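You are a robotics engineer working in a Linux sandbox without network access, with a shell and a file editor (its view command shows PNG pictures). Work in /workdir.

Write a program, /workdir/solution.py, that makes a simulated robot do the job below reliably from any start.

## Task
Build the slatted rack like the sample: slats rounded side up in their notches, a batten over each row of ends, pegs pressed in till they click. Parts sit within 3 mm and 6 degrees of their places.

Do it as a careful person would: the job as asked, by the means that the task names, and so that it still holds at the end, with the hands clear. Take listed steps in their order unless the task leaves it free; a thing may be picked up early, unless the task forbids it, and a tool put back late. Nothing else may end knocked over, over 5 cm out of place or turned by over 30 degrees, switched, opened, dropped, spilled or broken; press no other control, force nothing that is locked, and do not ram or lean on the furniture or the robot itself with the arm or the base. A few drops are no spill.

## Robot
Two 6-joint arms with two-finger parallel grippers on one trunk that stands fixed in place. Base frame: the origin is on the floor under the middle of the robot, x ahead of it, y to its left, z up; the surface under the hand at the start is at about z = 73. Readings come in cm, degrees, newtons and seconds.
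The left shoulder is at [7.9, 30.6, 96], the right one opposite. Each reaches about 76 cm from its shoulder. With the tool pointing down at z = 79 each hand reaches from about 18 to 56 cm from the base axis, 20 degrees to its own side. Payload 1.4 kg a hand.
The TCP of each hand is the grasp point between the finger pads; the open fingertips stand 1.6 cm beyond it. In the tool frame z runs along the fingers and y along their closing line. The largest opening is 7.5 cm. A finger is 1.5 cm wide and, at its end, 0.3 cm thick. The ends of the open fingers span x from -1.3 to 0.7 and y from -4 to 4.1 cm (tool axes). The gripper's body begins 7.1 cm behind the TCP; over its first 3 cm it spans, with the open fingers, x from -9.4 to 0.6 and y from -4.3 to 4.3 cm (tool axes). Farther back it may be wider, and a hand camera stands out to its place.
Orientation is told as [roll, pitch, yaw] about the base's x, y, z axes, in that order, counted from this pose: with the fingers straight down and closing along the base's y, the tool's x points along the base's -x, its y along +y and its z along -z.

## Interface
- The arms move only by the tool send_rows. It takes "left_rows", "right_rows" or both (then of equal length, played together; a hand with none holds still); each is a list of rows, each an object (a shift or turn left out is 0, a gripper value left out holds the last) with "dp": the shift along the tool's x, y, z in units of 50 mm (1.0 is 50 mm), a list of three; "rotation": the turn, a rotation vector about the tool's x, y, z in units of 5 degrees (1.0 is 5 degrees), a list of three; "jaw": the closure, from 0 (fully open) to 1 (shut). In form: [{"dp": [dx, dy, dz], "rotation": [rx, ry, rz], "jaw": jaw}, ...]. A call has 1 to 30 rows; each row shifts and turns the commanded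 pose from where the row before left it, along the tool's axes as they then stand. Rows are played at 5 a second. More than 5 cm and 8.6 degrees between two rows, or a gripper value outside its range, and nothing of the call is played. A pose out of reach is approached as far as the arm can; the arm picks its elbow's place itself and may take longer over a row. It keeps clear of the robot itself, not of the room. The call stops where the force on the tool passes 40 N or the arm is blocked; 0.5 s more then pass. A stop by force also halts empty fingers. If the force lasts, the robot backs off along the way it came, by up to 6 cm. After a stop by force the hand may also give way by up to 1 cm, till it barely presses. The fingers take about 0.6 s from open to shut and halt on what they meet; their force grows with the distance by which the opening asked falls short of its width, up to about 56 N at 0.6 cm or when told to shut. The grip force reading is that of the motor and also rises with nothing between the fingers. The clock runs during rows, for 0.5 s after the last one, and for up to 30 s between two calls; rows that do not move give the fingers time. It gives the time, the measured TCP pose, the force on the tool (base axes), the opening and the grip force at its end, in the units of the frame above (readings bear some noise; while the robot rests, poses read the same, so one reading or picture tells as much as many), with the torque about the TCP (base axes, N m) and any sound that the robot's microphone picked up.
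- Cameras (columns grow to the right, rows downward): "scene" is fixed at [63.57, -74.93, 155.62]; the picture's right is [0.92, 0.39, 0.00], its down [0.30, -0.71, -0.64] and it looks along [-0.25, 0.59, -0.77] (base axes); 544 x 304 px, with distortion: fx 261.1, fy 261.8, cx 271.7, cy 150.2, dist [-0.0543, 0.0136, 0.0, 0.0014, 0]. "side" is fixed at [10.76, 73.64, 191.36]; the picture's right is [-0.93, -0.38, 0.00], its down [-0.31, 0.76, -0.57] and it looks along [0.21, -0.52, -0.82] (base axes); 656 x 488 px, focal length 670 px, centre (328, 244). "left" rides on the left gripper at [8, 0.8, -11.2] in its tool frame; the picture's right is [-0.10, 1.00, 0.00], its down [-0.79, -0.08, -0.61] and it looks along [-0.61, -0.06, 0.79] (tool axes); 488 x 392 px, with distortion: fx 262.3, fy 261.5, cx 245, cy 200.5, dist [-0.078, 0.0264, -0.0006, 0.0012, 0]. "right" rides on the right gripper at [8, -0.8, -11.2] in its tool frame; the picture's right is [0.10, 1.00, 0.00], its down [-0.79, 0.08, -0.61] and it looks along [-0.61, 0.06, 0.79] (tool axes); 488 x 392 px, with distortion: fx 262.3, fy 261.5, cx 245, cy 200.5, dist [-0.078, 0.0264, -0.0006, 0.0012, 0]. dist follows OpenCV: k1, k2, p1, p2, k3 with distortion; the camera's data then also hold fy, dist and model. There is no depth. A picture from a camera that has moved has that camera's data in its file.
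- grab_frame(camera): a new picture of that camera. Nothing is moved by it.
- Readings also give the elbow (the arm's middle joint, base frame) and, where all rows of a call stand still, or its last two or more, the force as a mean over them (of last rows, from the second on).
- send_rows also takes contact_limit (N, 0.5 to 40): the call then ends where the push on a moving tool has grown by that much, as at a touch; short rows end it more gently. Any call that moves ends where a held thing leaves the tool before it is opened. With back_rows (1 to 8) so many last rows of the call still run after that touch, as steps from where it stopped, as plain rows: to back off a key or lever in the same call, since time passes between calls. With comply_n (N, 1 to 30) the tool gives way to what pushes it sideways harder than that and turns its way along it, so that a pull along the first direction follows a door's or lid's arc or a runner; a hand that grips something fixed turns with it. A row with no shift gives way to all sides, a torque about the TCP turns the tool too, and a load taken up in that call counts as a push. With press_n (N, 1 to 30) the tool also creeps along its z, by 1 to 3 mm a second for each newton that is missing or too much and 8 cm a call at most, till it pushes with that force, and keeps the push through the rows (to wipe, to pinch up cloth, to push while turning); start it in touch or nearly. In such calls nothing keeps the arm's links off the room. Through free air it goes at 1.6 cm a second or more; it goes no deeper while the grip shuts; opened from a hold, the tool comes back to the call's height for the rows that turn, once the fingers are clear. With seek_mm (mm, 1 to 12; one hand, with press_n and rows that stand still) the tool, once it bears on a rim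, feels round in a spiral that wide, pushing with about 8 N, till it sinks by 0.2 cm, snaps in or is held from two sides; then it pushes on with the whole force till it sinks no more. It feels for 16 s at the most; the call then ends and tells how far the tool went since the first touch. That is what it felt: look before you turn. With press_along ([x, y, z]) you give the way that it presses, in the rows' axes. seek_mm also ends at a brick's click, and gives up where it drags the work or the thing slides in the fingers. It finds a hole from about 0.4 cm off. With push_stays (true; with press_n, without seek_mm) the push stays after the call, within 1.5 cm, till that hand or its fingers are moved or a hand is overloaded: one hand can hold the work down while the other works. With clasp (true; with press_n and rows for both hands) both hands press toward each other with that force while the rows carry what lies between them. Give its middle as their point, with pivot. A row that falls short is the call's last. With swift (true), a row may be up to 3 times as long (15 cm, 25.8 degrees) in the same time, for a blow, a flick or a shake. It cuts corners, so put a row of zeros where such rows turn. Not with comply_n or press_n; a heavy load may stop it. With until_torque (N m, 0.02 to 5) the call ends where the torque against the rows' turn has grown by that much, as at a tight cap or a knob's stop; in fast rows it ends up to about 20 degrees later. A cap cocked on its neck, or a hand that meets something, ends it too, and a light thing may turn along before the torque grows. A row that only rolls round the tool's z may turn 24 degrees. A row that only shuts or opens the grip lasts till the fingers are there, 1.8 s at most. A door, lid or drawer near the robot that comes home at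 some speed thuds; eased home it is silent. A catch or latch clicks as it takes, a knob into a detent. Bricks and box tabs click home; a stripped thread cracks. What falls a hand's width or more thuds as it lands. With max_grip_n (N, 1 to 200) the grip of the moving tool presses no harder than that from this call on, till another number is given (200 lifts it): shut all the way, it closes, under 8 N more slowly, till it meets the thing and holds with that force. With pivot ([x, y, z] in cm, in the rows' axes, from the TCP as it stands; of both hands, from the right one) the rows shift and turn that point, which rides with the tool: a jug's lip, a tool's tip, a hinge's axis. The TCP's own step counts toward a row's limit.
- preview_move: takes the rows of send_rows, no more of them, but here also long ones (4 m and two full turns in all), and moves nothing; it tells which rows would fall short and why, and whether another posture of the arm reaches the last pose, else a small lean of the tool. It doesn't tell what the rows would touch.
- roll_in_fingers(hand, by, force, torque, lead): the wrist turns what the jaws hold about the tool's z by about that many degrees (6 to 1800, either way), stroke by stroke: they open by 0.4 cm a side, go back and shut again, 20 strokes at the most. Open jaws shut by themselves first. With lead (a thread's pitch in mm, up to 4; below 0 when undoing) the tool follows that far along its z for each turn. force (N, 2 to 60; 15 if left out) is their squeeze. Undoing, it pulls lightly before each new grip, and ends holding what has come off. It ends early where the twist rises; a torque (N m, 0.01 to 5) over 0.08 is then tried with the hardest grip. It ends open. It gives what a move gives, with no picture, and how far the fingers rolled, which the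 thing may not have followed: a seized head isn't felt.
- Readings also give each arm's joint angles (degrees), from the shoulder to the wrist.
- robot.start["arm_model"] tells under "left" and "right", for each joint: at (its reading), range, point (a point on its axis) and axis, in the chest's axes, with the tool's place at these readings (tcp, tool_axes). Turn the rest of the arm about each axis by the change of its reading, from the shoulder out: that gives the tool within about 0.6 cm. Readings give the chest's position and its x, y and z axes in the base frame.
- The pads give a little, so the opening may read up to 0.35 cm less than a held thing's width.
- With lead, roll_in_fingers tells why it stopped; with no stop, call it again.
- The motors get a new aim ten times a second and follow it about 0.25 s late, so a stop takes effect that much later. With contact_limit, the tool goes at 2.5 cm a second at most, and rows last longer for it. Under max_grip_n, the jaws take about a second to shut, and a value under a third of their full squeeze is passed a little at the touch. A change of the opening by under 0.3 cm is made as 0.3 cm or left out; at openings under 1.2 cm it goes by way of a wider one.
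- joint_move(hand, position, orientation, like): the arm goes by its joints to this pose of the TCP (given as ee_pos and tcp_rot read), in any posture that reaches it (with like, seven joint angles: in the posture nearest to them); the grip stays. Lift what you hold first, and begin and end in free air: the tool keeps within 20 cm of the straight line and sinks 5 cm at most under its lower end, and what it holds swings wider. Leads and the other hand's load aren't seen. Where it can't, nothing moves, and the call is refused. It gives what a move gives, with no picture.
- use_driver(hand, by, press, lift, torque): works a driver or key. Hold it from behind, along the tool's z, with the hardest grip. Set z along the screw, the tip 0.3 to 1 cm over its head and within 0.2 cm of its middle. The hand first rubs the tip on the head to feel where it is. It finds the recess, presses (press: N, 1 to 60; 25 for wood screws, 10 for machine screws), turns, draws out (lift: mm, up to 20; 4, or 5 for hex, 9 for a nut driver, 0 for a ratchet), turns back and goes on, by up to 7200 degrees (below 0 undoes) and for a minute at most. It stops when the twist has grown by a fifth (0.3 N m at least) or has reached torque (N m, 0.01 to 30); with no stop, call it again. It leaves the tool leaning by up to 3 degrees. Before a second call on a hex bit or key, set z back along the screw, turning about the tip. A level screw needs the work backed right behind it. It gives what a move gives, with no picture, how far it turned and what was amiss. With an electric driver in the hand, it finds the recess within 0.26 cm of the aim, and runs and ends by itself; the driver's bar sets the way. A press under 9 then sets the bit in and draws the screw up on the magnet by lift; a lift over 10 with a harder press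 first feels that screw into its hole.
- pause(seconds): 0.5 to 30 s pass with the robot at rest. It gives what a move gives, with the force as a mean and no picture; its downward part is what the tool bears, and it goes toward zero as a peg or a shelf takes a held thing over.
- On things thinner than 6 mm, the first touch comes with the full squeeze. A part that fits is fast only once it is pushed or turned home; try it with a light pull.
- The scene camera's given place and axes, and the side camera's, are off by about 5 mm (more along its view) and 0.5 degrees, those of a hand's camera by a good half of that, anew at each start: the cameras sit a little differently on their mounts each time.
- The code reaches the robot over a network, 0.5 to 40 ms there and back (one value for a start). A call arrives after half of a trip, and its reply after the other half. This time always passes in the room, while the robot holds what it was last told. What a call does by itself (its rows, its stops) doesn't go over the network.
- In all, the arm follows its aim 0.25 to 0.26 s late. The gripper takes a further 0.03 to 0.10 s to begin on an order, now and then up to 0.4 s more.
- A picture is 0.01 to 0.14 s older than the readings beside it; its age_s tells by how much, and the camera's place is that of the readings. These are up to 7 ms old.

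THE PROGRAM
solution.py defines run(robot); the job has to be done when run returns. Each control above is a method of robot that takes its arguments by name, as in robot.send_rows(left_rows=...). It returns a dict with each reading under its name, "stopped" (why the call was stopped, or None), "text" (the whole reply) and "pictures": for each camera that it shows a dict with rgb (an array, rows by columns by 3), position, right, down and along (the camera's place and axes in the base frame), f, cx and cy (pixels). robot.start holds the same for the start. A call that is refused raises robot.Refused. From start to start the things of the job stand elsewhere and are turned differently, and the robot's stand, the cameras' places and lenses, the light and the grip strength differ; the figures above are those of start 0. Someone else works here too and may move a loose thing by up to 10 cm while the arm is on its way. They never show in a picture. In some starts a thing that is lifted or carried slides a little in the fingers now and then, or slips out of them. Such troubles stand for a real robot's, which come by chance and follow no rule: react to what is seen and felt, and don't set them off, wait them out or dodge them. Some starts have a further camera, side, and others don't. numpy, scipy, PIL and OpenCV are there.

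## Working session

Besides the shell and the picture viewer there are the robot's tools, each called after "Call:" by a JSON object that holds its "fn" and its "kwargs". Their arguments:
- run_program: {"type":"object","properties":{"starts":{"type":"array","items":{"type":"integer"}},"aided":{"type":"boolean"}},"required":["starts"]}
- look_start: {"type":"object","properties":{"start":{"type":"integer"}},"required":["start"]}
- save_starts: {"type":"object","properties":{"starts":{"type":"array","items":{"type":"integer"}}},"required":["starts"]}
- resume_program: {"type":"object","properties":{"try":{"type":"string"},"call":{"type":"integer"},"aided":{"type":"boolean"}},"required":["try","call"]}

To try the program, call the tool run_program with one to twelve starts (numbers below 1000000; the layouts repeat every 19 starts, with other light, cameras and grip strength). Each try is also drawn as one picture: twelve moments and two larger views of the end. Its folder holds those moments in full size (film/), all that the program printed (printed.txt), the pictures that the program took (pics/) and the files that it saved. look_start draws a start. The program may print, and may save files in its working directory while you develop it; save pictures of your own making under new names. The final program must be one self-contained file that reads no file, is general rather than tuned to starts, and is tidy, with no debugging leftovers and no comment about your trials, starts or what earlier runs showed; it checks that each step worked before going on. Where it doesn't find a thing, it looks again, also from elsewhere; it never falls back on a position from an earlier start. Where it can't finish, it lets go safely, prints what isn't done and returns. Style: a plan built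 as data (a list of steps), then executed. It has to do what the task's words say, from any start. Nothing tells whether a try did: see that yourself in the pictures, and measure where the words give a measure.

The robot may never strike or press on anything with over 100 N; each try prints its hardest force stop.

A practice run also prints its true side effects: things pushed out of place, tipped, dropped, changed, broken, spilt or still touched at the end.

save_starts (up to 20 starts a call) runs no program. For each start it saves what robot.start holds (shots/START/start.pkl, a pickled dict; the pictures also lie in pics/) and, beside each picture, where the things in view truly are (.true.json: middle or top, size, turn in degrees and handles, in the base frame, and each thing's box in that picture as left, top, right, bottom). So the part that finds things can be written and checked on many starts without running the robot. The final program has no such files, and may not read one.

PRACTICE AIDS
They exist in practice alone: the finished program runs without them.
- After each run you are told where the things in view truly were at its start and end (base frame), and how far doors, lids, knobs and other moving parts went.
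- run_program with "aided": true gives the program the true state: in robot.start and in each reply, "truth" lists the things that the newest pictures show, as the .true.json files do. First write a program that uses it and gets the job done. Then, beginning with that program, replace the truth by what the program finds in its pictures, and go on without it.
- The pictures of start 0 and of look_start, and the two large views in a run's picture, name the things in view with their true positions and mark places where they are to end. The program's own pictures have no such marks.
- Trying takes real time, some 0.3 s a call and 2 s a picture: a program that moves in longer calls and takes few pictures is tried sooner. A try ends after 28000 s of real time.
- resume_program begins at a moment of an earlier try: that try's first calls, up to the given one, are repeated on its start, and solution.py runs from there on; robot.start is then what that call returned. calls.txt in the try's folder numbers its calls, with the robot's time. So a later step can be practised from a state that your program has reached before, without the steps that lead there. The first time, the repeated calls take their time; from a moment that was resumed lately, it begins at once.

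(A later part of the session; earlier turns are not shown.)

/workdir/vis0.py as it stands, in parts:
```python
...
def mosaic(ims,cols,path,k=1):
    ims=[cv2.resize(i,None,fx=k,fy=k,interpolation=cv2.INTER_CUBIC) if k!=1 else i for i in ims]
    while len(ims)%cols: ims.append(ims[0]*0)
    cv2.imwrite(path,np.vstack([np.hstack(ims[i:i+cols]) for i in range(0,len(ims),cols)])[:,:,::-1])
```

Call:
{"fn": "run_program", "kwargs": {"starts": [0]}}

```text
start 0: the program crashed; ended at 38 s after 26 calls; force stops 0; side effects: none; picture: runs/005_start0/film.png
truly, at the start (base frame, cm): notched rack frame middle [50.8, -6.6, 74.5], turned -88.0 degrees; wide green slat middle [51.6, 21.9, 73.6], turned -88.0 degrees; narrow pale slat middle [45.5, 35.6, 73.6], turned -96.0 degrees; narrow pale slat middle [33.8, 22.1, 73.6], turned -41.0 degrees; narrow pale slat middle [54.7, 30.7, 73.6], turned -87.0 degrees; wide green slat middle [60.2, -40.8, 73.6], turned 99.0 degrees; narrow pale slat middle [52.8, 15.2, 73.6], turned -84.0 degrees; narrow pale slat middle [47.3, -27.0, 73.6], turned -89.0 degrees; narrow pale slat middle [57.1, -31.0, 73.6], turned -92.0 degrees; wide green slat middle [46.0, -50.6, 73.6], turned 100.0 degrees; dark batten middle [31.0, -5.0, 73.5], turned -90.0 degrees; dark batten middle [35.4, -5.4, 73.5], turned -89.0 degrees; wooden peg middle [44.2, -43.2, 73.9], turned -57.0 degrees; wooden peg middle [26.2, -9.4, 73.9], turned 102.0 degrees; wooden peg middle [25.9, -20.8, 73.7], turned 167.0 degrees; wooden peg middle [41.1, -35.1, 73.7], turned 52.0 degrees
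truly, at the end (base frame, cm): notched rack frame middle [50.8, -6.6, 74.5], turned -88.0 degrees; wide green slat middle [51.6, 21.9, 73.6], turned -88.0 degrees; narrow pale slat middle [45.5, 35.6, 73.6], turned -96.0 degrees; narrow pale slat middle [33.8, 22.1, 73.6], turned -41.0 degrees; narrow pale slat middle [54.7, 30.7, 73.6], turned -87.0 degrees; wide green slat middle [60.2, -40.8, 73.6], turned 99.0 degrees; narrow pale slat middle [52.8, 15.2, 73.6], turned -84.0 degrees; narrow pale slat middle [47.3, -27.0, 73.6], turned -89.0 degrees; narrow pale slat middle [57.1, -31.0, 73.6], turned -92.0 degrees; wide green slat middle [46.0, -50.6, 73.6], turned 100.0 degrees; dark batten middle [31.0, -5.0, 73.5], turned -90.0 degrees; dark batten middle [35.4, -5.4, 73.5], turned -89.0 degrees; wooden peg middle [44.2, -43.2, 73.9], turned -57.0 degrees; wooden peg middle [26.2, -9.4, 73.9], turned 102.0 degrees; wooden peg middle [25.9, -20.8, 73.7], turned 167.0 degrees; wooden peg middle [41.1, -35.1, 73.7], turned 52.0 degrees
0.54] [-0.3  1.6 -0.1] F [-0.9, -1.1, -2.0] 7.5 None 9.1 []
left cmd [30. 40. 95.] err [0.36 0.14 0.54] [ 0.1 -1.5 -0.1] F [-0.3, 0.4, 1.5] 7.5 None 10.4 []
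[0.24 0.64 0.76 0.04 0.41 0.33]
clock: 11.4
left_ee_pos: [30.36, 40.13, 95.54]
left_tcp_rot: [0.1, -1.5, -0.1]
left_ft_force: [0.1, 0.3, 0.1]
left_torque: [-0.02, -0.02, -0.05]
left_opening: 7.5
left_finger_force: 0.1
left_joint angles: [-19.6, 6.1, 0.0, 103.5, 68.9, 89.6, -19.7]
left_elbow: [10.52, 31.61, 122.32]
right_ee_pos: [30.2, -39.95, 95.42]
right_tcp_rot: [-0.3, -0.8, 0.0]
right_ft_force: [-0.8, 0.6, 0.4]
right_torque: [0.03, 0.05, -0.04]
right_opening: 7.5
right_finger_force: 0.0
right_joint angles: [-19.1, 6.2, 0.0, 103.8, 69.2, 90.1, -19.2]
right_elbow: [10.6, -31.61, 122.2]
chest position: [-0.0, 0.01, 95.99]
chest axes: [[1.0, 0.0, 0.0], [0.0, 1.0, 0.0], [0.0, 0.0, 1.0]]
right cmd [ 27.67 -38.6   93.31] err [ 0.35 -0.24  0.25] [ 0.1 -1.3  0.2] F [-0.7, -0.7, 0.7] 7.5 None 12.5 []
right cmd [ 30. -40.  95.] err [-0.41  0.13 -0.36] [ 0.1  1.4 -0. ] F [0.1, 0.6, -0.4] 7.5 None 13.8 []
[-0.18 -0.43 -0.6  -0.32 -0.37 -0.18]
right cmd [ 32.12 -41.59  97.24] err [-0.5   0.12 -0.51] [ 0.2  1.6 -0. ] F [0.4, -0.3, -0.9] 7.5 None 14.9 []
right cmd [ 30. -40.  95.] err [ 0.24 -0.12  0.43] [-0.1 -1.3  0.3] F [-0.1, -1.8, 1.1] 7.5 None 16.2 []
[0.21 0.71 0.4  0.14 0.35 0.51]
right cmd [ 27.67 -38.6   93.31] err [ 0.24 -0.12  0.3 ] [-0.  -1.4  0.2] F [-1.2, 0.8, 0.4] 7.5 None 17.3 []
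right cmd [ 30. -40.  95.] err [-0.42  0.1  -0.49] [ 0.2  1.7 -0.1] F [-0.2, -0.3, -0.9] 7.5 None 18.6 []
[-0.1  -0.77 -0.57 -0.32 -0.37 -0.21]
right cmd [ 32.12 -41.59  97.24] err [-0.31  0.17 -0.42] [ 0.2  1.7 -0. ] F [0.9, -0.6, -0.3] 7.5 None 19.8 []
right cmd [ 30. -40.  95.] err [ 0.4  -0.13  0.43] [-0.1 -1.2  0.2] F [-0.6, -0.1, 0.4] 7.5 None 21.1 []
[0.12 0.29 0.86 0.02 0.31 0.32]
Traceback (most recent call last):
  File "solution.py", line 91, in run
    a.goq(a.ok(p,rpy2R(rpy))); l.snap('other'); LOG[-1]=(LOG[-1][0],LOG[-1][1],LOG[-1][2]+(a.r,))
    ~~~~~^^^^^^^^^^^^^^^^^^^^
  File "solution.py", line 71, in goq
    n=n or max(1,int(np.ceil(np.degrees(np.abs(q-s.cq).sum())/7)))
                                               ~^~~~~
TypeError: unsupported operand type(s) for -: 'NoneType' and 'float'
```

```bash
cd /workdir; head -c 2500 runs/005_start0/printed.txt | grep -v "^left_\|^right_\|^chest"; cat > tmp/t.py <<'E'
import sys; sys.path.insert(0,'.')
from vis1 import *
L=pickle.load(open('runs/005_start0/log.pkl','rb'))
g=lambda l:((list(l[1]['pictures'].values())[0]['rgb']/255.)**0.6*255).astype(np.uint8)
ims=[g(l)[:392,:488] if l[0]!='side' else g(l)[50:442,150:638] for l in L if l[0] in('other','snap','side')]
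mosaic(ims,4,'tmp/a.png')
E
python3 tmp/t.py
```

```text
left cmd [27.67 38.6  93.31] err [0.25 0.12 0.35] [-0.1 -1.2  0. ] F [-0.9, 0.0, 0.8] 7.5 None 1.9 []
left cmd [30. 40. 95.] err [-0.41 -0.03 -0.51] [-0.2  1.7  0.2] F [0.8, -0.6, -0.3] 7.5 None 3.2 []
[ 0.03 -0.86 -0.52 -0.29 -0.37 -0.18]
left cmd [32.12 41.59 97.24] err [-0.32 -0.16 -0.54] [-0.2  1.6 -0.1] F [1.1, 0.1, -0.3] 7.5 None 4.3 []
left cmd [30. 40. 95.] err [0.28 0.28 0.43] [-0.1 -1.4 -0.1] F [0.4, 0.7, 1.5] 7.5 None 5.6 []
[0.62 0.53 0.62 0.13 0.58 0.72]
left cmd [27.67 38.6  93.31] err [0.38 0.15 0.38] [ 0.1 -1.4  0.1] F [0.7, 0.8, 1.0] 7.5 None 6.7 []
left cmd [30. 40. 95.] err [-0.37 -0.1  -0.37] [-0.1  1.3 -0.1] F [-0.1, 0.0, -0.9] 7.5 None 8.0 []
[-0.15 -0.45 -0.59 -0.23 -0.34 -0.05]
left cmd [32.12 41.59 97.24] err [-0.4  -0.18 -0.54] [-0.3  1.6 -0.1] F [-0.9, -1.1, -2.0] 7.5 None 9.1 []
left cmd [30. 40. 95.] err [0.36 0.14 0.54] [ 0.1 -1.5 -0.1] F [-0.3, 0.4, 1.5] 7.5 None 10.4 []
[0.24 0.64 0.76 0.04 0.41 0.33]
clock: 11.4
right cmd [ 27.67 -38.6   93.31] err [ 0.35 -0.24  0.25] [ 0.1 -1.3  0.2] F [-0.7, -0.7, 0.7] 7.5 None 12.5 []
right cmd [ 30. -40.  95.] err [-0.41  0.13 -0.36] [ 0.1  1.4 -0. ] F [0.1, 0.6, -0.4] 7.5 None 13.8 []
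[-0.18 -0.43 -0.6  -0.32 -0.37 -0.18]
right cmd [ 32.12 -41.59  97.24] err [-0.5   0.12 -0.51] [ 0.2  1.6 -0. ] F [0.4, -0.3, -0.9] 7.5 None 14.9 []
right cmd [ 30. -40.  95.] err [ 0.24 -0.12  0.43] [-0.1 -1.3  0.3] F [-0.1, -1.8, 1.1] 7.5 None 16.2 []
[0.21 0.71 0.4  0.14 0.35 0.51]
right cmd [ 27.67 -38.6   93.31] err [ 0.24 -0.12  0.3 ] [-0.  -1.4  0.2] F [-1.2, 0.8, 0.4] 7.5 None 17.3 []
right cmd [ 30. -40.  95.] err [-0.42  0.1  -0.49] [ 0.2  1.7 -0.1] F [-0.2, -0.3, -0.9] 7.5 None 18.6 []
[-0.1  -0.77 -0.57 -0.32 -0.37 -0.21]
right cmd [ 32.12 -41.59  97.24] err [-0.31  0.17 -0.42] [ 0.2  1.7 -0. ] F [0.9, -0.6, -0.3] 7.5 None 19.8 []
right cmd [ 30. -40.  95Traceback (most recent call last):
  File "/workdir/tmp/t.py", line 3, in <module>
    L=pickle.load(open('runs/005_start0/log.pkl','rb'))
                  ~~~~^^^^^^^^^^^^^^^^^^^^^^^^^^^^^^^^
FileNotFoundError: [Errno 2] No such file or directory: 'runs/005_start0/log.pkl'
```

View /workdir/tmp/a.png

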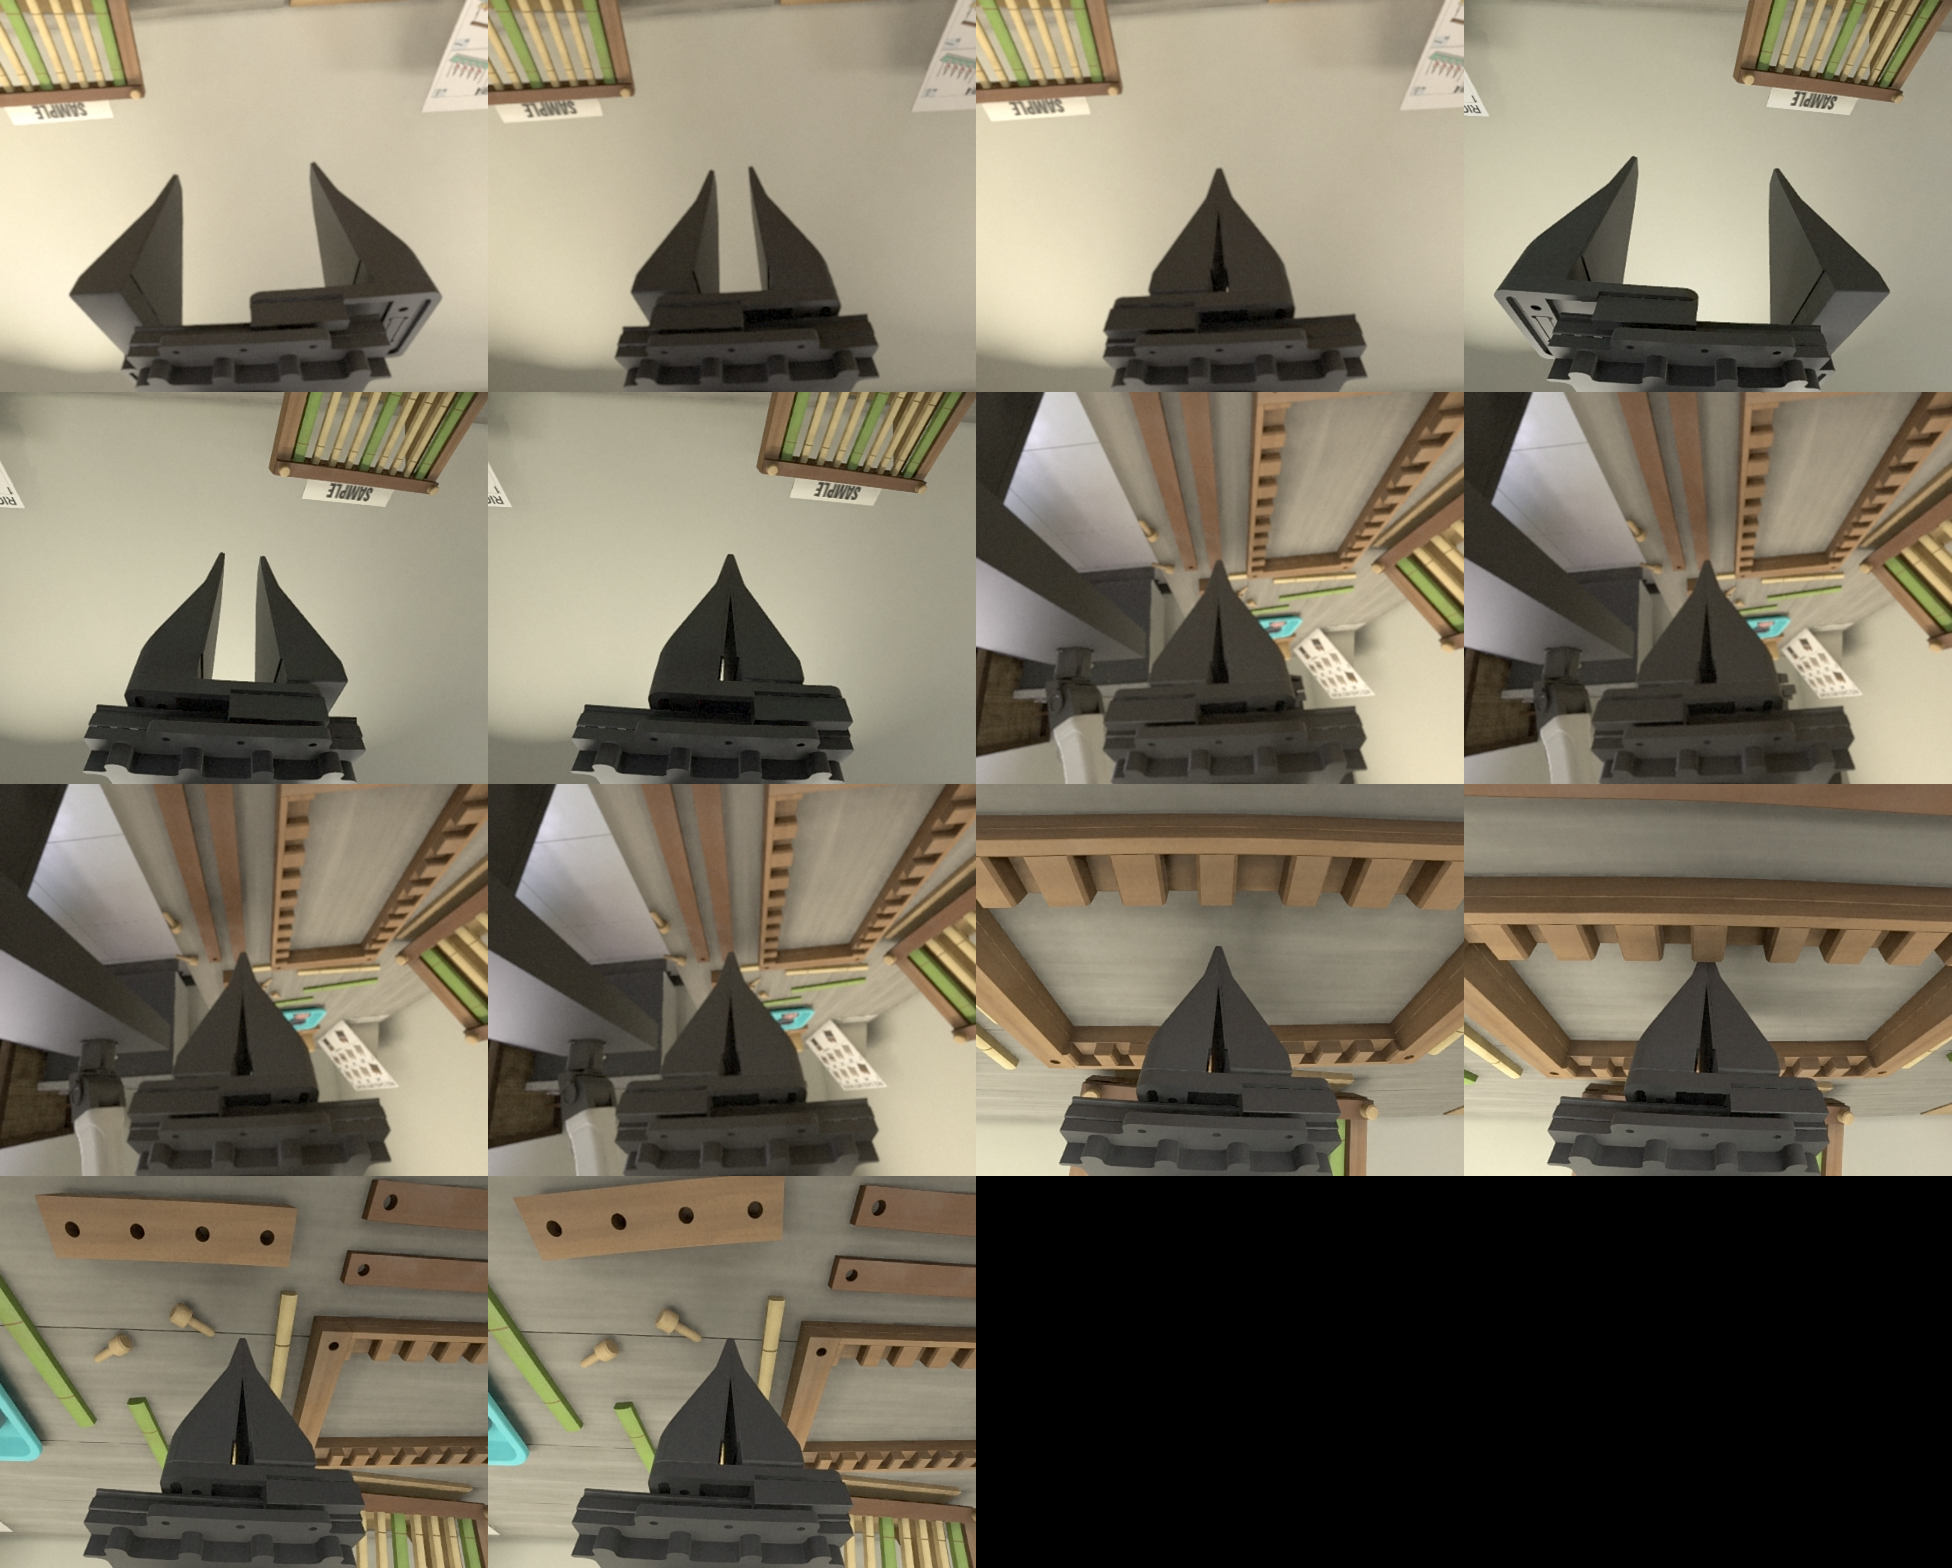

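```bash
cd /workdir && ls && cat kin.py devlib.py exp4.py
```

```text
devlib.py
exp1.py
exp2.py
exp3.py
exp4.py
kin.py
pics
runs
shots
solution.py
start0
tmp
vis0.py
vis1.py
import numpy as np
from scipy.spatial.transform import Rotation as Rot
R0=np.diag([-1.,1,-1])
def rpy2R(r): return Rot.from_euler('xyz',r,degrees=True).as_matrix()@R0
def R2rpy(R): return Rot.from_matrix(R@R0).as_euler('xyz',degrees=True)
def skew(a): return np.array([[0,-a[2],a[1]],[a[2],0,-a[0]],[-a[1],a[0],0]])
def expm(v):
    t=np.linalg.norm(v)
    if t<1e-12: return np.eye(3)
    K=skew(v/t); return np.eye(3)+np.sin(t)*K+(1-np.cos(t))*K@K
def logm(R): return Rot.from_matrix(R).as_rotvec()
IDX=[0,1,3,4,5,6]
class Kin:
    def __init__(s,m,chest=(0,0,96.)):
        s.q0=np.radians(np.array(m['at'])[IDX]); s.lim=np.radians(np.array(m['range'])[IDX])
        s.pt=np.array(m['point'])[IDX]+chest; ax=np.array(m['axis'])[IDX]; s.ax=ax/np.linalg.norm(ax,axis=1)[:,None]
        s.p0=np.array(m['tcp'])+chest; U,_,V=np.linalg.svd(np.array(m['tool_axes']).T); s.R0=U@V
        s.K=[skew(a) for a in s.ax]; s.K2=[k@k for k in s.K]
    def fk(s,q,full=False):
        R=np.eye(3); t=np.zeros(3); P=[];A=[]
        for i in range(6):
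            P.append(R@s.pt[i]+t); A.append(R@s.ax[i])
            d=q[i]-s.q0[i]; Ri=np.eye(3)+np.sin(d)*s.K[i]+(1-np.cos(d))*s.K2[i]
            t=t+R@(s.pt[i]-Ri@s.pt[i]); R=R@Ri
        p=R@s.p0+t; Rt=R@s.R0
        if full: return p,Rt,np.array(P),np.array(A)
        return p,Rt
    def ik(s,p,R,q=None,n=40):
        q=s.q0.copy() if q is None else q.copy()
        for i in range(n):
            pp,RR,P,A=s.fk(q,True)
            e=np.r_[p-pp,15*logm(R@RR.T)]
            if np.linalg.norm(e)<1e-3: break
            J=np.vstack([np.cross(A,pp-P).T,15*A.T])
            dq=np.linalg.solve(J.T@J+0.3*np.eye(6),J.T@e)
            dq*=min(1,0.4/np.abs(dq).max())
            q=np.clip(q+dq,s.lim[:,0],s.lim[:,1])
        return q,np.linalg.norm(e)
import pickle, time
LOG=[]
def keep(tag,r,extra=None):
    LOG.append((tag,{k:v for k,v in r.items()},extra)); return r
def dump():
    pickle.dump(LOG,open('log.pkl','wb'))
def truth(robot,name):
    return [t for t in robot.start['truth'] if name in t['name']] if isinstance(robot.start['truth'],list) else [t for t in robot.start['truth']['things'] if name in t['name']]
class Arm:
    def __init__(s,robot,hand):
        s.robot=robot; s.hand=hand; s.r=robot.start; s.kin=Kin(robot.start['arm_model'][hand])
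        s.cp,s.cR=s.pose(); s.cq=s.kin.ik(s.cp,s.cR)[0]; s.quiet=False
    def pose(s): return np.array(s.r[s.hand+'_ee_pos']),rpy2R(s.r[s.hand+'_tcp_rot'])
    def q(s): return s.kin.ik(*s.pose(),s.cq)[0]
    def send(s,poses,jaw=None,hold=0,**kw):
        rows=[]
        for p,R in poses:
            row={'dp':list(s.cR.T@(p-s.cp)/5),'rotation':list(np.degrees(logm(s.cR.T@R))/5)}
            if jaw is not None: row['jaw']=jaw
            rows.append(row); s.cp,s.cR=p,R; s.cq=s.kin.ik(p,R,s.cq)[0]
        rows+=[{'dp':[0,0,0]}]*hold
        for i in range(0,len(rows),30):
            s.r=s.robot.send_rows(**{s.hand+'_rows':rows[i:i+30]},**kw)
            keep('move',s.r,(s.hand,s.cp,s.cR,s.cq,s.q()))
        mp,mR=s.pose()
        odd=[l for l in s.r['text'].split('\n') if not l.startswith(('clock','left_','right_','chest','left joints','right joints'))]
        if not s.quiet or odd: print(s.hand,'cmd',np.round(s.cp,2),'err',np.round(mp-s.cp,2),np.round(np.degrees(logm(mR@s.cR.T)),1),'F',s.r[s.hand+'_ft_force'],s.r[s.hand+'_opening'],s.r['stopped'],s.r['clock'],odd)
        return s.r
    def go(s,p,R,step=3.0,ang=6.0,**kw):
        p=np.array(p,float); w=logm(s.cR.T@R); n=max(1,int(np.ceil(max(np.linalg.norm(p-s.cp)/step,np.degrees(np.linalg.norm(w))/ang))))
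        return s.send([(s.cp+(p-s.cp)*i/n,s.cR@expm(w*i/n)) for i in range(1,n+1)],**kw)
    def goq(s,q,n=None,**kw):
        n=n or max(1,int(np.ceil(np.degrees(np.abs(q-s.cq).sum())/7)))
        return s.send([s.kin.fk(s.cq+(q-s.cq)*i/n) for i in range(1,n+1)],**kw)
    def ok(s,p,R):
        q,e=s.kin.ik(np.array(p,float),R,s.cq)
        return q if e<0.02 and (q-s.kin.lim[:,0]).min()>0.04 and (s.kin.lim[:,1]-q).min()>0.04 and q[2]>0.33 else None
    def snap(s,tag='snap',cam=None):
        r=s.robot.grab_frame(camera=cam or s.hand); keep(tag,r,(s.hand,s.r,s.q(),s.cq)); return r
def run(robot):
    keep('start',robot.start)
    arms={h:Arm(robot,h) for h in('left','right')}
    l=arms['left']; a=arms['right']
    for h,p in (('left',(30,40,95)),('right',(30,-40,95))):
        r=robot.joint_move(hand=h,position=list(p),orientation=[0,0,0]); x=arms[h]; x.r=r; x.cp=np.array(p,float); x.cR=rpy2R((0,0,0)); x.cq=x.kin.ik(x.cp,x.cR)[0]
        print(r['text'] if h=='right' else '')
        for s in (1,-1,1,-1):
            q=x.cq.copy(); x.goq(q+s*0.05); x.goq(q,n=2,hold=2); print(np.round(np.degrees(x.cq-x.q()),2))
    a.quiet=l.quiet=True
    a.send([(a.cp,a.cR)],jaw=.8,hold=3)
    l.goq(l.ok((40,10,96),rpy2R((0,-20,-90))))
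    for p,rpy in (((36,-10,81),(0,0,0)),((36,-5,84),(0,0,0)),((38,-8,82),(0,0,90)),((38,-8,82),(0,0,-90)),((38,-8,82),(0,0,45))):
        a.goq(a.ok(p,rpy2R(rpy))); l.snap('other'); LOG[-1]=(LOG[-1][0],LOG[-1][1],LOG[-1][2]+(a.r,))
    a.goq(a.ok((38,-20,88),rpy2R((0,0,0))))
    # tips towards each other
    l.send([(l.cp,l.cR)],jaw=.7,hold=3)
    l.goq(l.ok((38,4,86),rpy2R((-50,0,0))))
    a.goq(a.ok((38,-8,86),rpy2R((50,0,0))))
    a.quiet=False
    for y in (-4,-2,-1,-.5,0,.5,1): a.go((38,y,86),a.cR)
    a.snap(); l.snap(); keep('side',robot.grab_frame(camera='side'))
    rows=a.rows if 0 else [{'dp':list(a.cR.T@[0,.1,0])}]*8
    print(robot.preview_move(right_rows=rows)['text'])
    a.go((38,-8,86),a.cR)
    dump()
```

```bash
cd /workdir && cat vis0.py vis1.py && cat tmp/cal.py
```

```text
from kin import *
import cv2,pickle,json
np.set_printoptions(precision=2,suppress=True,linewidth=170)
class Cam:
    def __init__(s,pic):
        s.rgb=pic['rgb']; s.p=np.array(pic['position'],float); U,_,V=np.linalg.svd(np.c_[pic['right'],pic['down'],pic['along']]); s.R=U@V
        s.f=np.array([pic['f'],pic.get('fy',pic['f'])]); s.c=np.array([pic['cx'],pic['cy']]); s.d=np.array(pic.get('dist',np.zeros(5)),float)
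    def pc(s,X):
        X=np.atleast_2d(X); z=np.maximum(X[:,2],0.5); x,y=X[:,0]/z,X[:,1]/z; r2=np.minimum(x*x+y*y,3); k1,k2,p1,p2,k3=s.d
        g=1+r2*(k1+r2*(k2+r2*k3))
        return np.c_[x*g+2*p1*x*y+p2*(r2+2*x*x),y*g+p1*(r2+2*y*y)+2*p2*x*y]*s.f+s.c
    def proj(s,X): return s.pc((np.atleast_2d(X)-s.p)@s.R)
    def ray(s,uv):
        K=np.array([[s.f[0],0,s.c[0]],[0,s.f[1],s.c[1]],[0,0,1]])
        n=cv2.undistortPointsIter(np.array(uv,float).reshape(-1,1,2),K,s.d,None,None,(3,20,1e-9)).reshape(-1,2)
        return np.c_[n,np.ones(len(n))]
def Rz(d): return Rot.from_euler('z',d,degrees=True).as_matrix()
def mosaic(ims,cols,path,k=1):
    ims=[cv2.resize(i,None,fx=k,fy=k,interpolation=cv2.INTER_CUBIC) if k!=1 else i for i in ims]
    while len(ims)%cols: ims.append(ims[0]*0)
    cv2.imwrite(path,np.vstack([np.hstack(ims[i:i+cols]) for i in range(0,len(ims),cols)])[:,:,::-1])
from vis0 import *
from scipy.ndimage import map_coordinates
def pose(R=np.eye(3),p=(0,0,0)):
    T=np.eye(4); T[:3,:3]=R; T[:3,3]=p; return T
def inv(T): return pose(T[:3,:3].T,-T[:3,:3].T@T[:3,3])
def app(T,X): return np.asarray(X)@T[:3,:3].T+T[:3,3]
BROWN=(150,105,68); TABLE=(140,135,120); HOLE=(40,25,15)
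def prism(poly,lo,hi,axis):
    poly=np.array(poly,float); n=len(poly)
    V=np.vstack([np.insert(poly,axis,lo,1),np.insert(poly,axis,hi,1)])
    E=[(i,(i+1)%n) for i in range(n)]+[(n+i,n+(i+1)%n) for i in range(n)]+[(i,i+n) for i in range(n)]
    F=[(0,1,2),(n,n+1,n+2)]+[(i,(i+1)%n,i+n) for i in range(n)]
    P=[]
    for a,b,c in F:
        nn=np.cross(V[b]-V[a],V[c]-V[a]); nn/=np.linalg.norm(nn)
        if nn@(V.mean(0)-V[a])>0: nn=-nn
        P.append(np.r_[nn,nn@V[a]])
    return V,np.array(E),np.array(P)
def box(x,y,z): return prism([(x[0],y[0]),(x[1],y[0]),(x[1],y[1]),(x[0],y[1])],z[0],z[1],2)
G=dict(bar=2.4,rail=2.4,wall=0.5,floor=1.75,pitch=3.3,p0=3.45,p4=3.45,nw=1.6,ww=2.3,ch=0.12,chz=0.35,hx=8.8,hy=16.4,hr=0.45)
def frame_parts(g):
    S=[]; yb=17.6-g['bar']; xr=10-g['rail']; xw=10-g['wall']
    c=np.cumsum([0,g['p0'],g['pitch'],g['pitch'],g['p4']]); c=np.r_[-c[:0:-1],c]; w=np.array([g['ww'],g['nw'],g['nw'],g['nw']]*2+[g['ww']])
    for s in(-1,1):
        S.append(box((-10,10),(s*yb,s*17.6),(0,3)))
        S.append(box((s*xr,s*10),(-yb,yb),(0,g['floor'])))
        S.append(box((s*xw,s*10),(-yb,yb),(g['floor'],3)))
        lo=np.r_[-yb-g['ch'],c+w/2]; hi=np.r_[c-w/2,yb+g['ch']]
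        for a,b in zip(lo,hi):
            S.append(prism([(a,g['floor']),(b,g['floor']),(b,3-g['chz']),(b-g['ch'],3),(a+g['ch'],3),(a,3-g['chz'])],s*xr,s*xw,0))
    H=[(sx*g['hx'],sy*g['hy'],3,g['hr']) for sx in(-1,1) for sy in(-1,1)]
    return S,H
class Body:
    def __init__(s,parts,colour,counts=None,gap=0.45):
        s.S,s.H=parts; s.colour=np.log(np.array(colour,float)); X=[];T=[];s.counts=[]; k=0
        for V,E,P in s.S:
            for a,b in E:
                L=np.linalg.norm(V[b]-V[a]); n=counts[k] if counts else int(L/gap+0.3); k+=1; s.counts.append(n)
                if n: t=(np.arange(n)+.5)[:,None]/n; X.append(V[a]+t*(V[b]-V[a])); T.append(np.tile((V[b]-V[a])/L,(n,1)))
        for x,y,z,r in s.H:
            a=np.arange(16)*np.pi/8; X.append(np.c_[x+r*np.cos(a),y+r*np.sin(a),z+0*a]); T.append(np.c_[-np.sin(a),np.cos(a),0*a])
        s.X=np.vstack(X); s.T=np.vstack(T)
    def cast(s,o,D):
        best=np.full(len(D),np.inf); N=np.zeros((len(D),3))
        for V,E,P in s.S:
            den=D@P[:,:3].T; den[np.abs(den)<1e-9]=1e-9; t=(P[:,3]-P[:,:3]@o)/den
            tin=np.where(den<0,t,-np.inf); k=tin.argmax(1); t0=tin.max(1); t1=np.where(den>0,t,np.inf).min(1)
            hit=(t0<t1)&(t0>0)&(t0<best); best[hit]=t0[hit]; N[hit]=P[k[hit],:3]
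        col=s.colour+np.log(0.62+0.38*N[:,2:3].clip(0,1)**2)
        Y=o+np.where(np.isfinite(best),best,0)[:,None]*D
        for x,y,z,r in s.H: col[(np.hypot(Y[:,0]-x,Y[:,1]-y)<r)&(abs(Y[:,2]-z)<0.01)]=np.log(HOLE)
        return best,col
MIX=np.array([[.33,.45,.22],[1.3,-1.3,0],[.65,.65,-1.3]])
class View(Cam):
    def __init__(s,pic,mask=None):
        Cam.__init__(s,pic); s.T=pose(s.R,s.p)
        lin=cv2.GaussianBlur(s.rgb.astype(np.float32),(0,0),0.6); s.img=lin
        s.mask=mask
    def samp(s,uv):
        m=uv.astype(np.float32)
        return np.stack([map_coordinates(s.img[:,:,k],[uv[...,1],uv[...,0]],order=1,mode='nearest') for k in range(3)],-1)
def match(v,body,C,reach,OFF=0.0):
    """C: body->camera."""
    Xc=app(C,body.X); uv=v.pc(Xc); t=v.pc(Xc+0.02*body.T@C[:3,:3].T)-uv; L=np.linalg.norm(t,axis=1)
    h,w=v.rgb.shape[:2]
    ok=(Xc[:,2]>3)&(uv[:,0]>3)&(uv[:,0]<w-4)&(uv[:,1]>3)&(uv[:,1]<h-4)&(L>0.02*3)&(np.hypot(Xc[:,0],Xc[:,1])<1.5*Xc[:,2])
    i=np.nonzero(ok)[0]; i=i[v.mask[uv[i,1].round().astype(int),uv[i,0].round().astype(int)]==0]
    n=np.c_[-t[i,1],t[i,0]]/L[i,None]; Ci=inv(C)
    offs=np.array([-2.2,-0.15,0.15,2.2])
    D=v.ray((uv[i][None]+offs[:,None,None]*n[None]).reshape(-1,2))@Ci[:3,:3].T
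    d,col=body.cast(Ci[:3,3],D); col[~np.isfinite(d)]=np.log(TABLE); d=d.reshape(4,-1); col=col.reshape(4,-1,3)@MIX.T
    step=col[2]-col[1]; size=np.linalg.norm(step,axis=1)
    good=(size>0.15)&(np.abs(np.minimum(d[1],d[2])-Xc[i,2])<0.25)&(np.linalg.norm(col[3]-col[0]-step,axis=1)<0.5*size)
    i,n,step,size=i[good],n[good],step[good],size[good]
    s=np.arange(-reach-2,reach+2.01,0.5); tt=np.c_[n[:,1],-n[:,0]]
    P=uv[i][:,None]+s[None,:,None]*n[:,None]
    prof=sum(v.samp(P+k*tt[:,None]) for k in(-1,0,1))/3
    mean=prof[:,2:]*.5+prof[:,:-2]*.5+4
    g=(prof[:,2:]-prof[:,:-2]); s=s[1:-1]
    ref=cv2.blur(mean.astype(np.float32),(9,1),borderType=cv2.BORDER_REPLICATE)
    e=step/size[:,None]
    sc=((g/ref)@MIX.T*e[:,None]).sum(2)
    k=(sc*np.exp(-0.5*(s/(0.9*reach))**2))[:,2:-2].argmax(1)+2; r=np.arange(len(i))
    dirn=(e@MIX)/ref[r,k]; lin=(g*dirn[:,None]).sum(2)
    for _ in range(2): k=np.clip(k+(lin[r,k+1]>lin[r,k]).astype(int)-(lin[r,k-1]>lin[r,k]).astype(int),1,len(s)-2)
    a,b,c=lin[r,k-1],lin[r,k],lin[r,k+1]; den=a-2*b+c
    off=s[k]+0.5*np.clip(0.5*(a-c)/np.minimum(den,-1e-9),-1,1)
    good=(b>0.03)&(b>=a)&(b>=c)
    return i[good],(uv[i]+off[:,None]*n)[good],n[good],len(i)
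def delta(x): return pose(expm(x[3:]),x[:3])
def fit(v,body,C,reaches=(14,10,7,4,3,2)):
    for reach in reaches:
        i,uv,n,tot=match(v,body,C,reach)
        if len(i)<20: return C,None
        for it in range(4):
            f=lambda x:((v.pc(app(C@delta(x),body.X[i]))-uv)*n).sum(1)
            r=f(np.zeros(6)); J=np.stack([(f(e*1e-4)-r)/1e-4 for e in np.eye(6)],1)
            sg=max(0.4,reach*0.3/(1+it*0.5)); w=1/(1+(r/sg)**2)
            H=J.T@(J*w[:,None]); C=C@delta(-np.linalg.solve(H+np.diag([20]*3+[4000]*3),J.T@(w*r)))
    return C,dict(i=i,uv=uv,n=n,r=r,H=H,inl=(abs(r)<1).sum()/tot,tot=tot,med=np.median(abs(r)))
def gmask(rgb):
    m=np.zeros(rgb.shape[:2],np.uint8)
    cv2.fillPoly(m,[np.array([(168,148),(188,150),(190,200),(182,280),(298,280),(298,160),(322,155),(450,275),(450,392),(20,392),(20,280),(70,235)])],1); return m
def draw(v,body,C,info,k=2):
    im=cv2.resize(v.rgb,None,fx=k,fy=k,interpolation=cv2.INTER_CUBIC)
    uv=v.pc(app(C,body.X[info['i']]))
    for p,r in zip(uv,info['r']): cv2.circle(im,tuple(((p+.5)*k-.5).round().astype(int)),1 if k>1 else 0,(0,255,0) if abs(r)<1 else (255,0,0),-1)
    return im
import sys; sys.path.insert(0,'.')
from vis1 import *
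from scipy.optimize import least_squares
out,g=pickle.load(open('tmp/fits2.pkl','rb'))
for run in ('003_start0','003_start3'):
  for h in('right','left'):
    O=[o for o in out if o['run']==run and o['hand']==h and o['info']['inl']>0.8]; k=Kin(O[0]['model'])
    Ms=[inv(pose(*k.fk(o['q'])[::-1]))@Cam(o['pic']).__class__.__dict__.get('x',None) if 0 else inv(pose(*k.fk(o['q'])[::-1]))@pose(Cam(o['pic']).R,Cam(o['pic']).p) for o in O]
    M=Ms[0].copy(); M[:3,3]=np.mean([m[:3,3] for m in Ms],0); M[:3,:3]=Rot.from_matrix([m[:3,:3] for m in Ms]).mean().as_matrix()
    for o in O:
        c=Cam(o['pic']); T=pose(c.R,c.p)@inv(M); o['qq']=k.ik(T[:3,3],T[:3,:3],o['q'])[0]
        p,R,P,A=k.fk(o['qq'],True)
        pts=[(P[1]+P[2])/2,(P[2]+P[3])/2,P[3]*.5+P[5]*.5,P[5]+R[:,2]*4]; ms=[1.4,1.0,0.8,0.9]
        o['tau']=np.array([sum(np.cross((x-P[j])/100,[0,0,-9.81*m])@A[j] for x,m,l in zip(pts,ms,(1,2,3,5)) if l>=j) for j in range(6)])
        o['sg']=np.tanh(np.degrees(o['cq']-o['qq'])/0.2)
    def res(x,mode,full=False):
        r=[];E=[]
        for o in O:
            dq=x[:6].copy()
            if 'c' in mode: dq+=x[15:21]*o['tau']*0.1
            if 'b' in mode: dq+=x[21:27]*o['sg']
            if 's' in mode: dq+=x[27:33]*(o['qq']-np.radians([0,45,70,60,90,0]))
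            T=pose(*k.fk(o['qq']+np.radians(dq))[::-1])@M@delta(np.r_[x[6:9],np.radians(x[9:12])])
            F=o['F']@delta(np.r_[x[12:14],0,0,0,np.radians(x[14])])
            D=inv(o['C'])@inv(T)@F; e=np.r_[D[:3,3],logm(D[:3,:3])]
            Hh=np.linalg.inv(np.linalg.inv(o['info']['H']*1.0)+np.diag([.02**2]*3+[.001**2]*3))
            r.append(np.linalg.cholesky(Hh).T@e)
            tcp=app(inv(M),[0,0,0.]); E.append(np.r_[(app(inv(F)@T,tcp)-app(inv(o['C']),tcp))*10,np.degrees(e[3:])])
        if full: return np.array(E)
        return np.r_[np.concatenate(r),x[6:9]/.3,x[9:12]/.4,x[12:15]/.3,x[15:]/5]
    print(run,h,len(O))
    for mode in('','c','cb','cs','cbs'):
        s=least_squares(res,np.zeros(33),args=(mode,)); x=s.x; E=res(x,mode,True)
        print(' ',mode,'cost %.0f'%s.cost,'rms',np.sqrt((E**2).mean(0)),'off',x[:6],'cam',x[6:12], 'c',x[15:21] if 'c' in mode else '','b',x[21:27] if 'b' in mode else '','s',x[27:] if 's' in mode else '')
```

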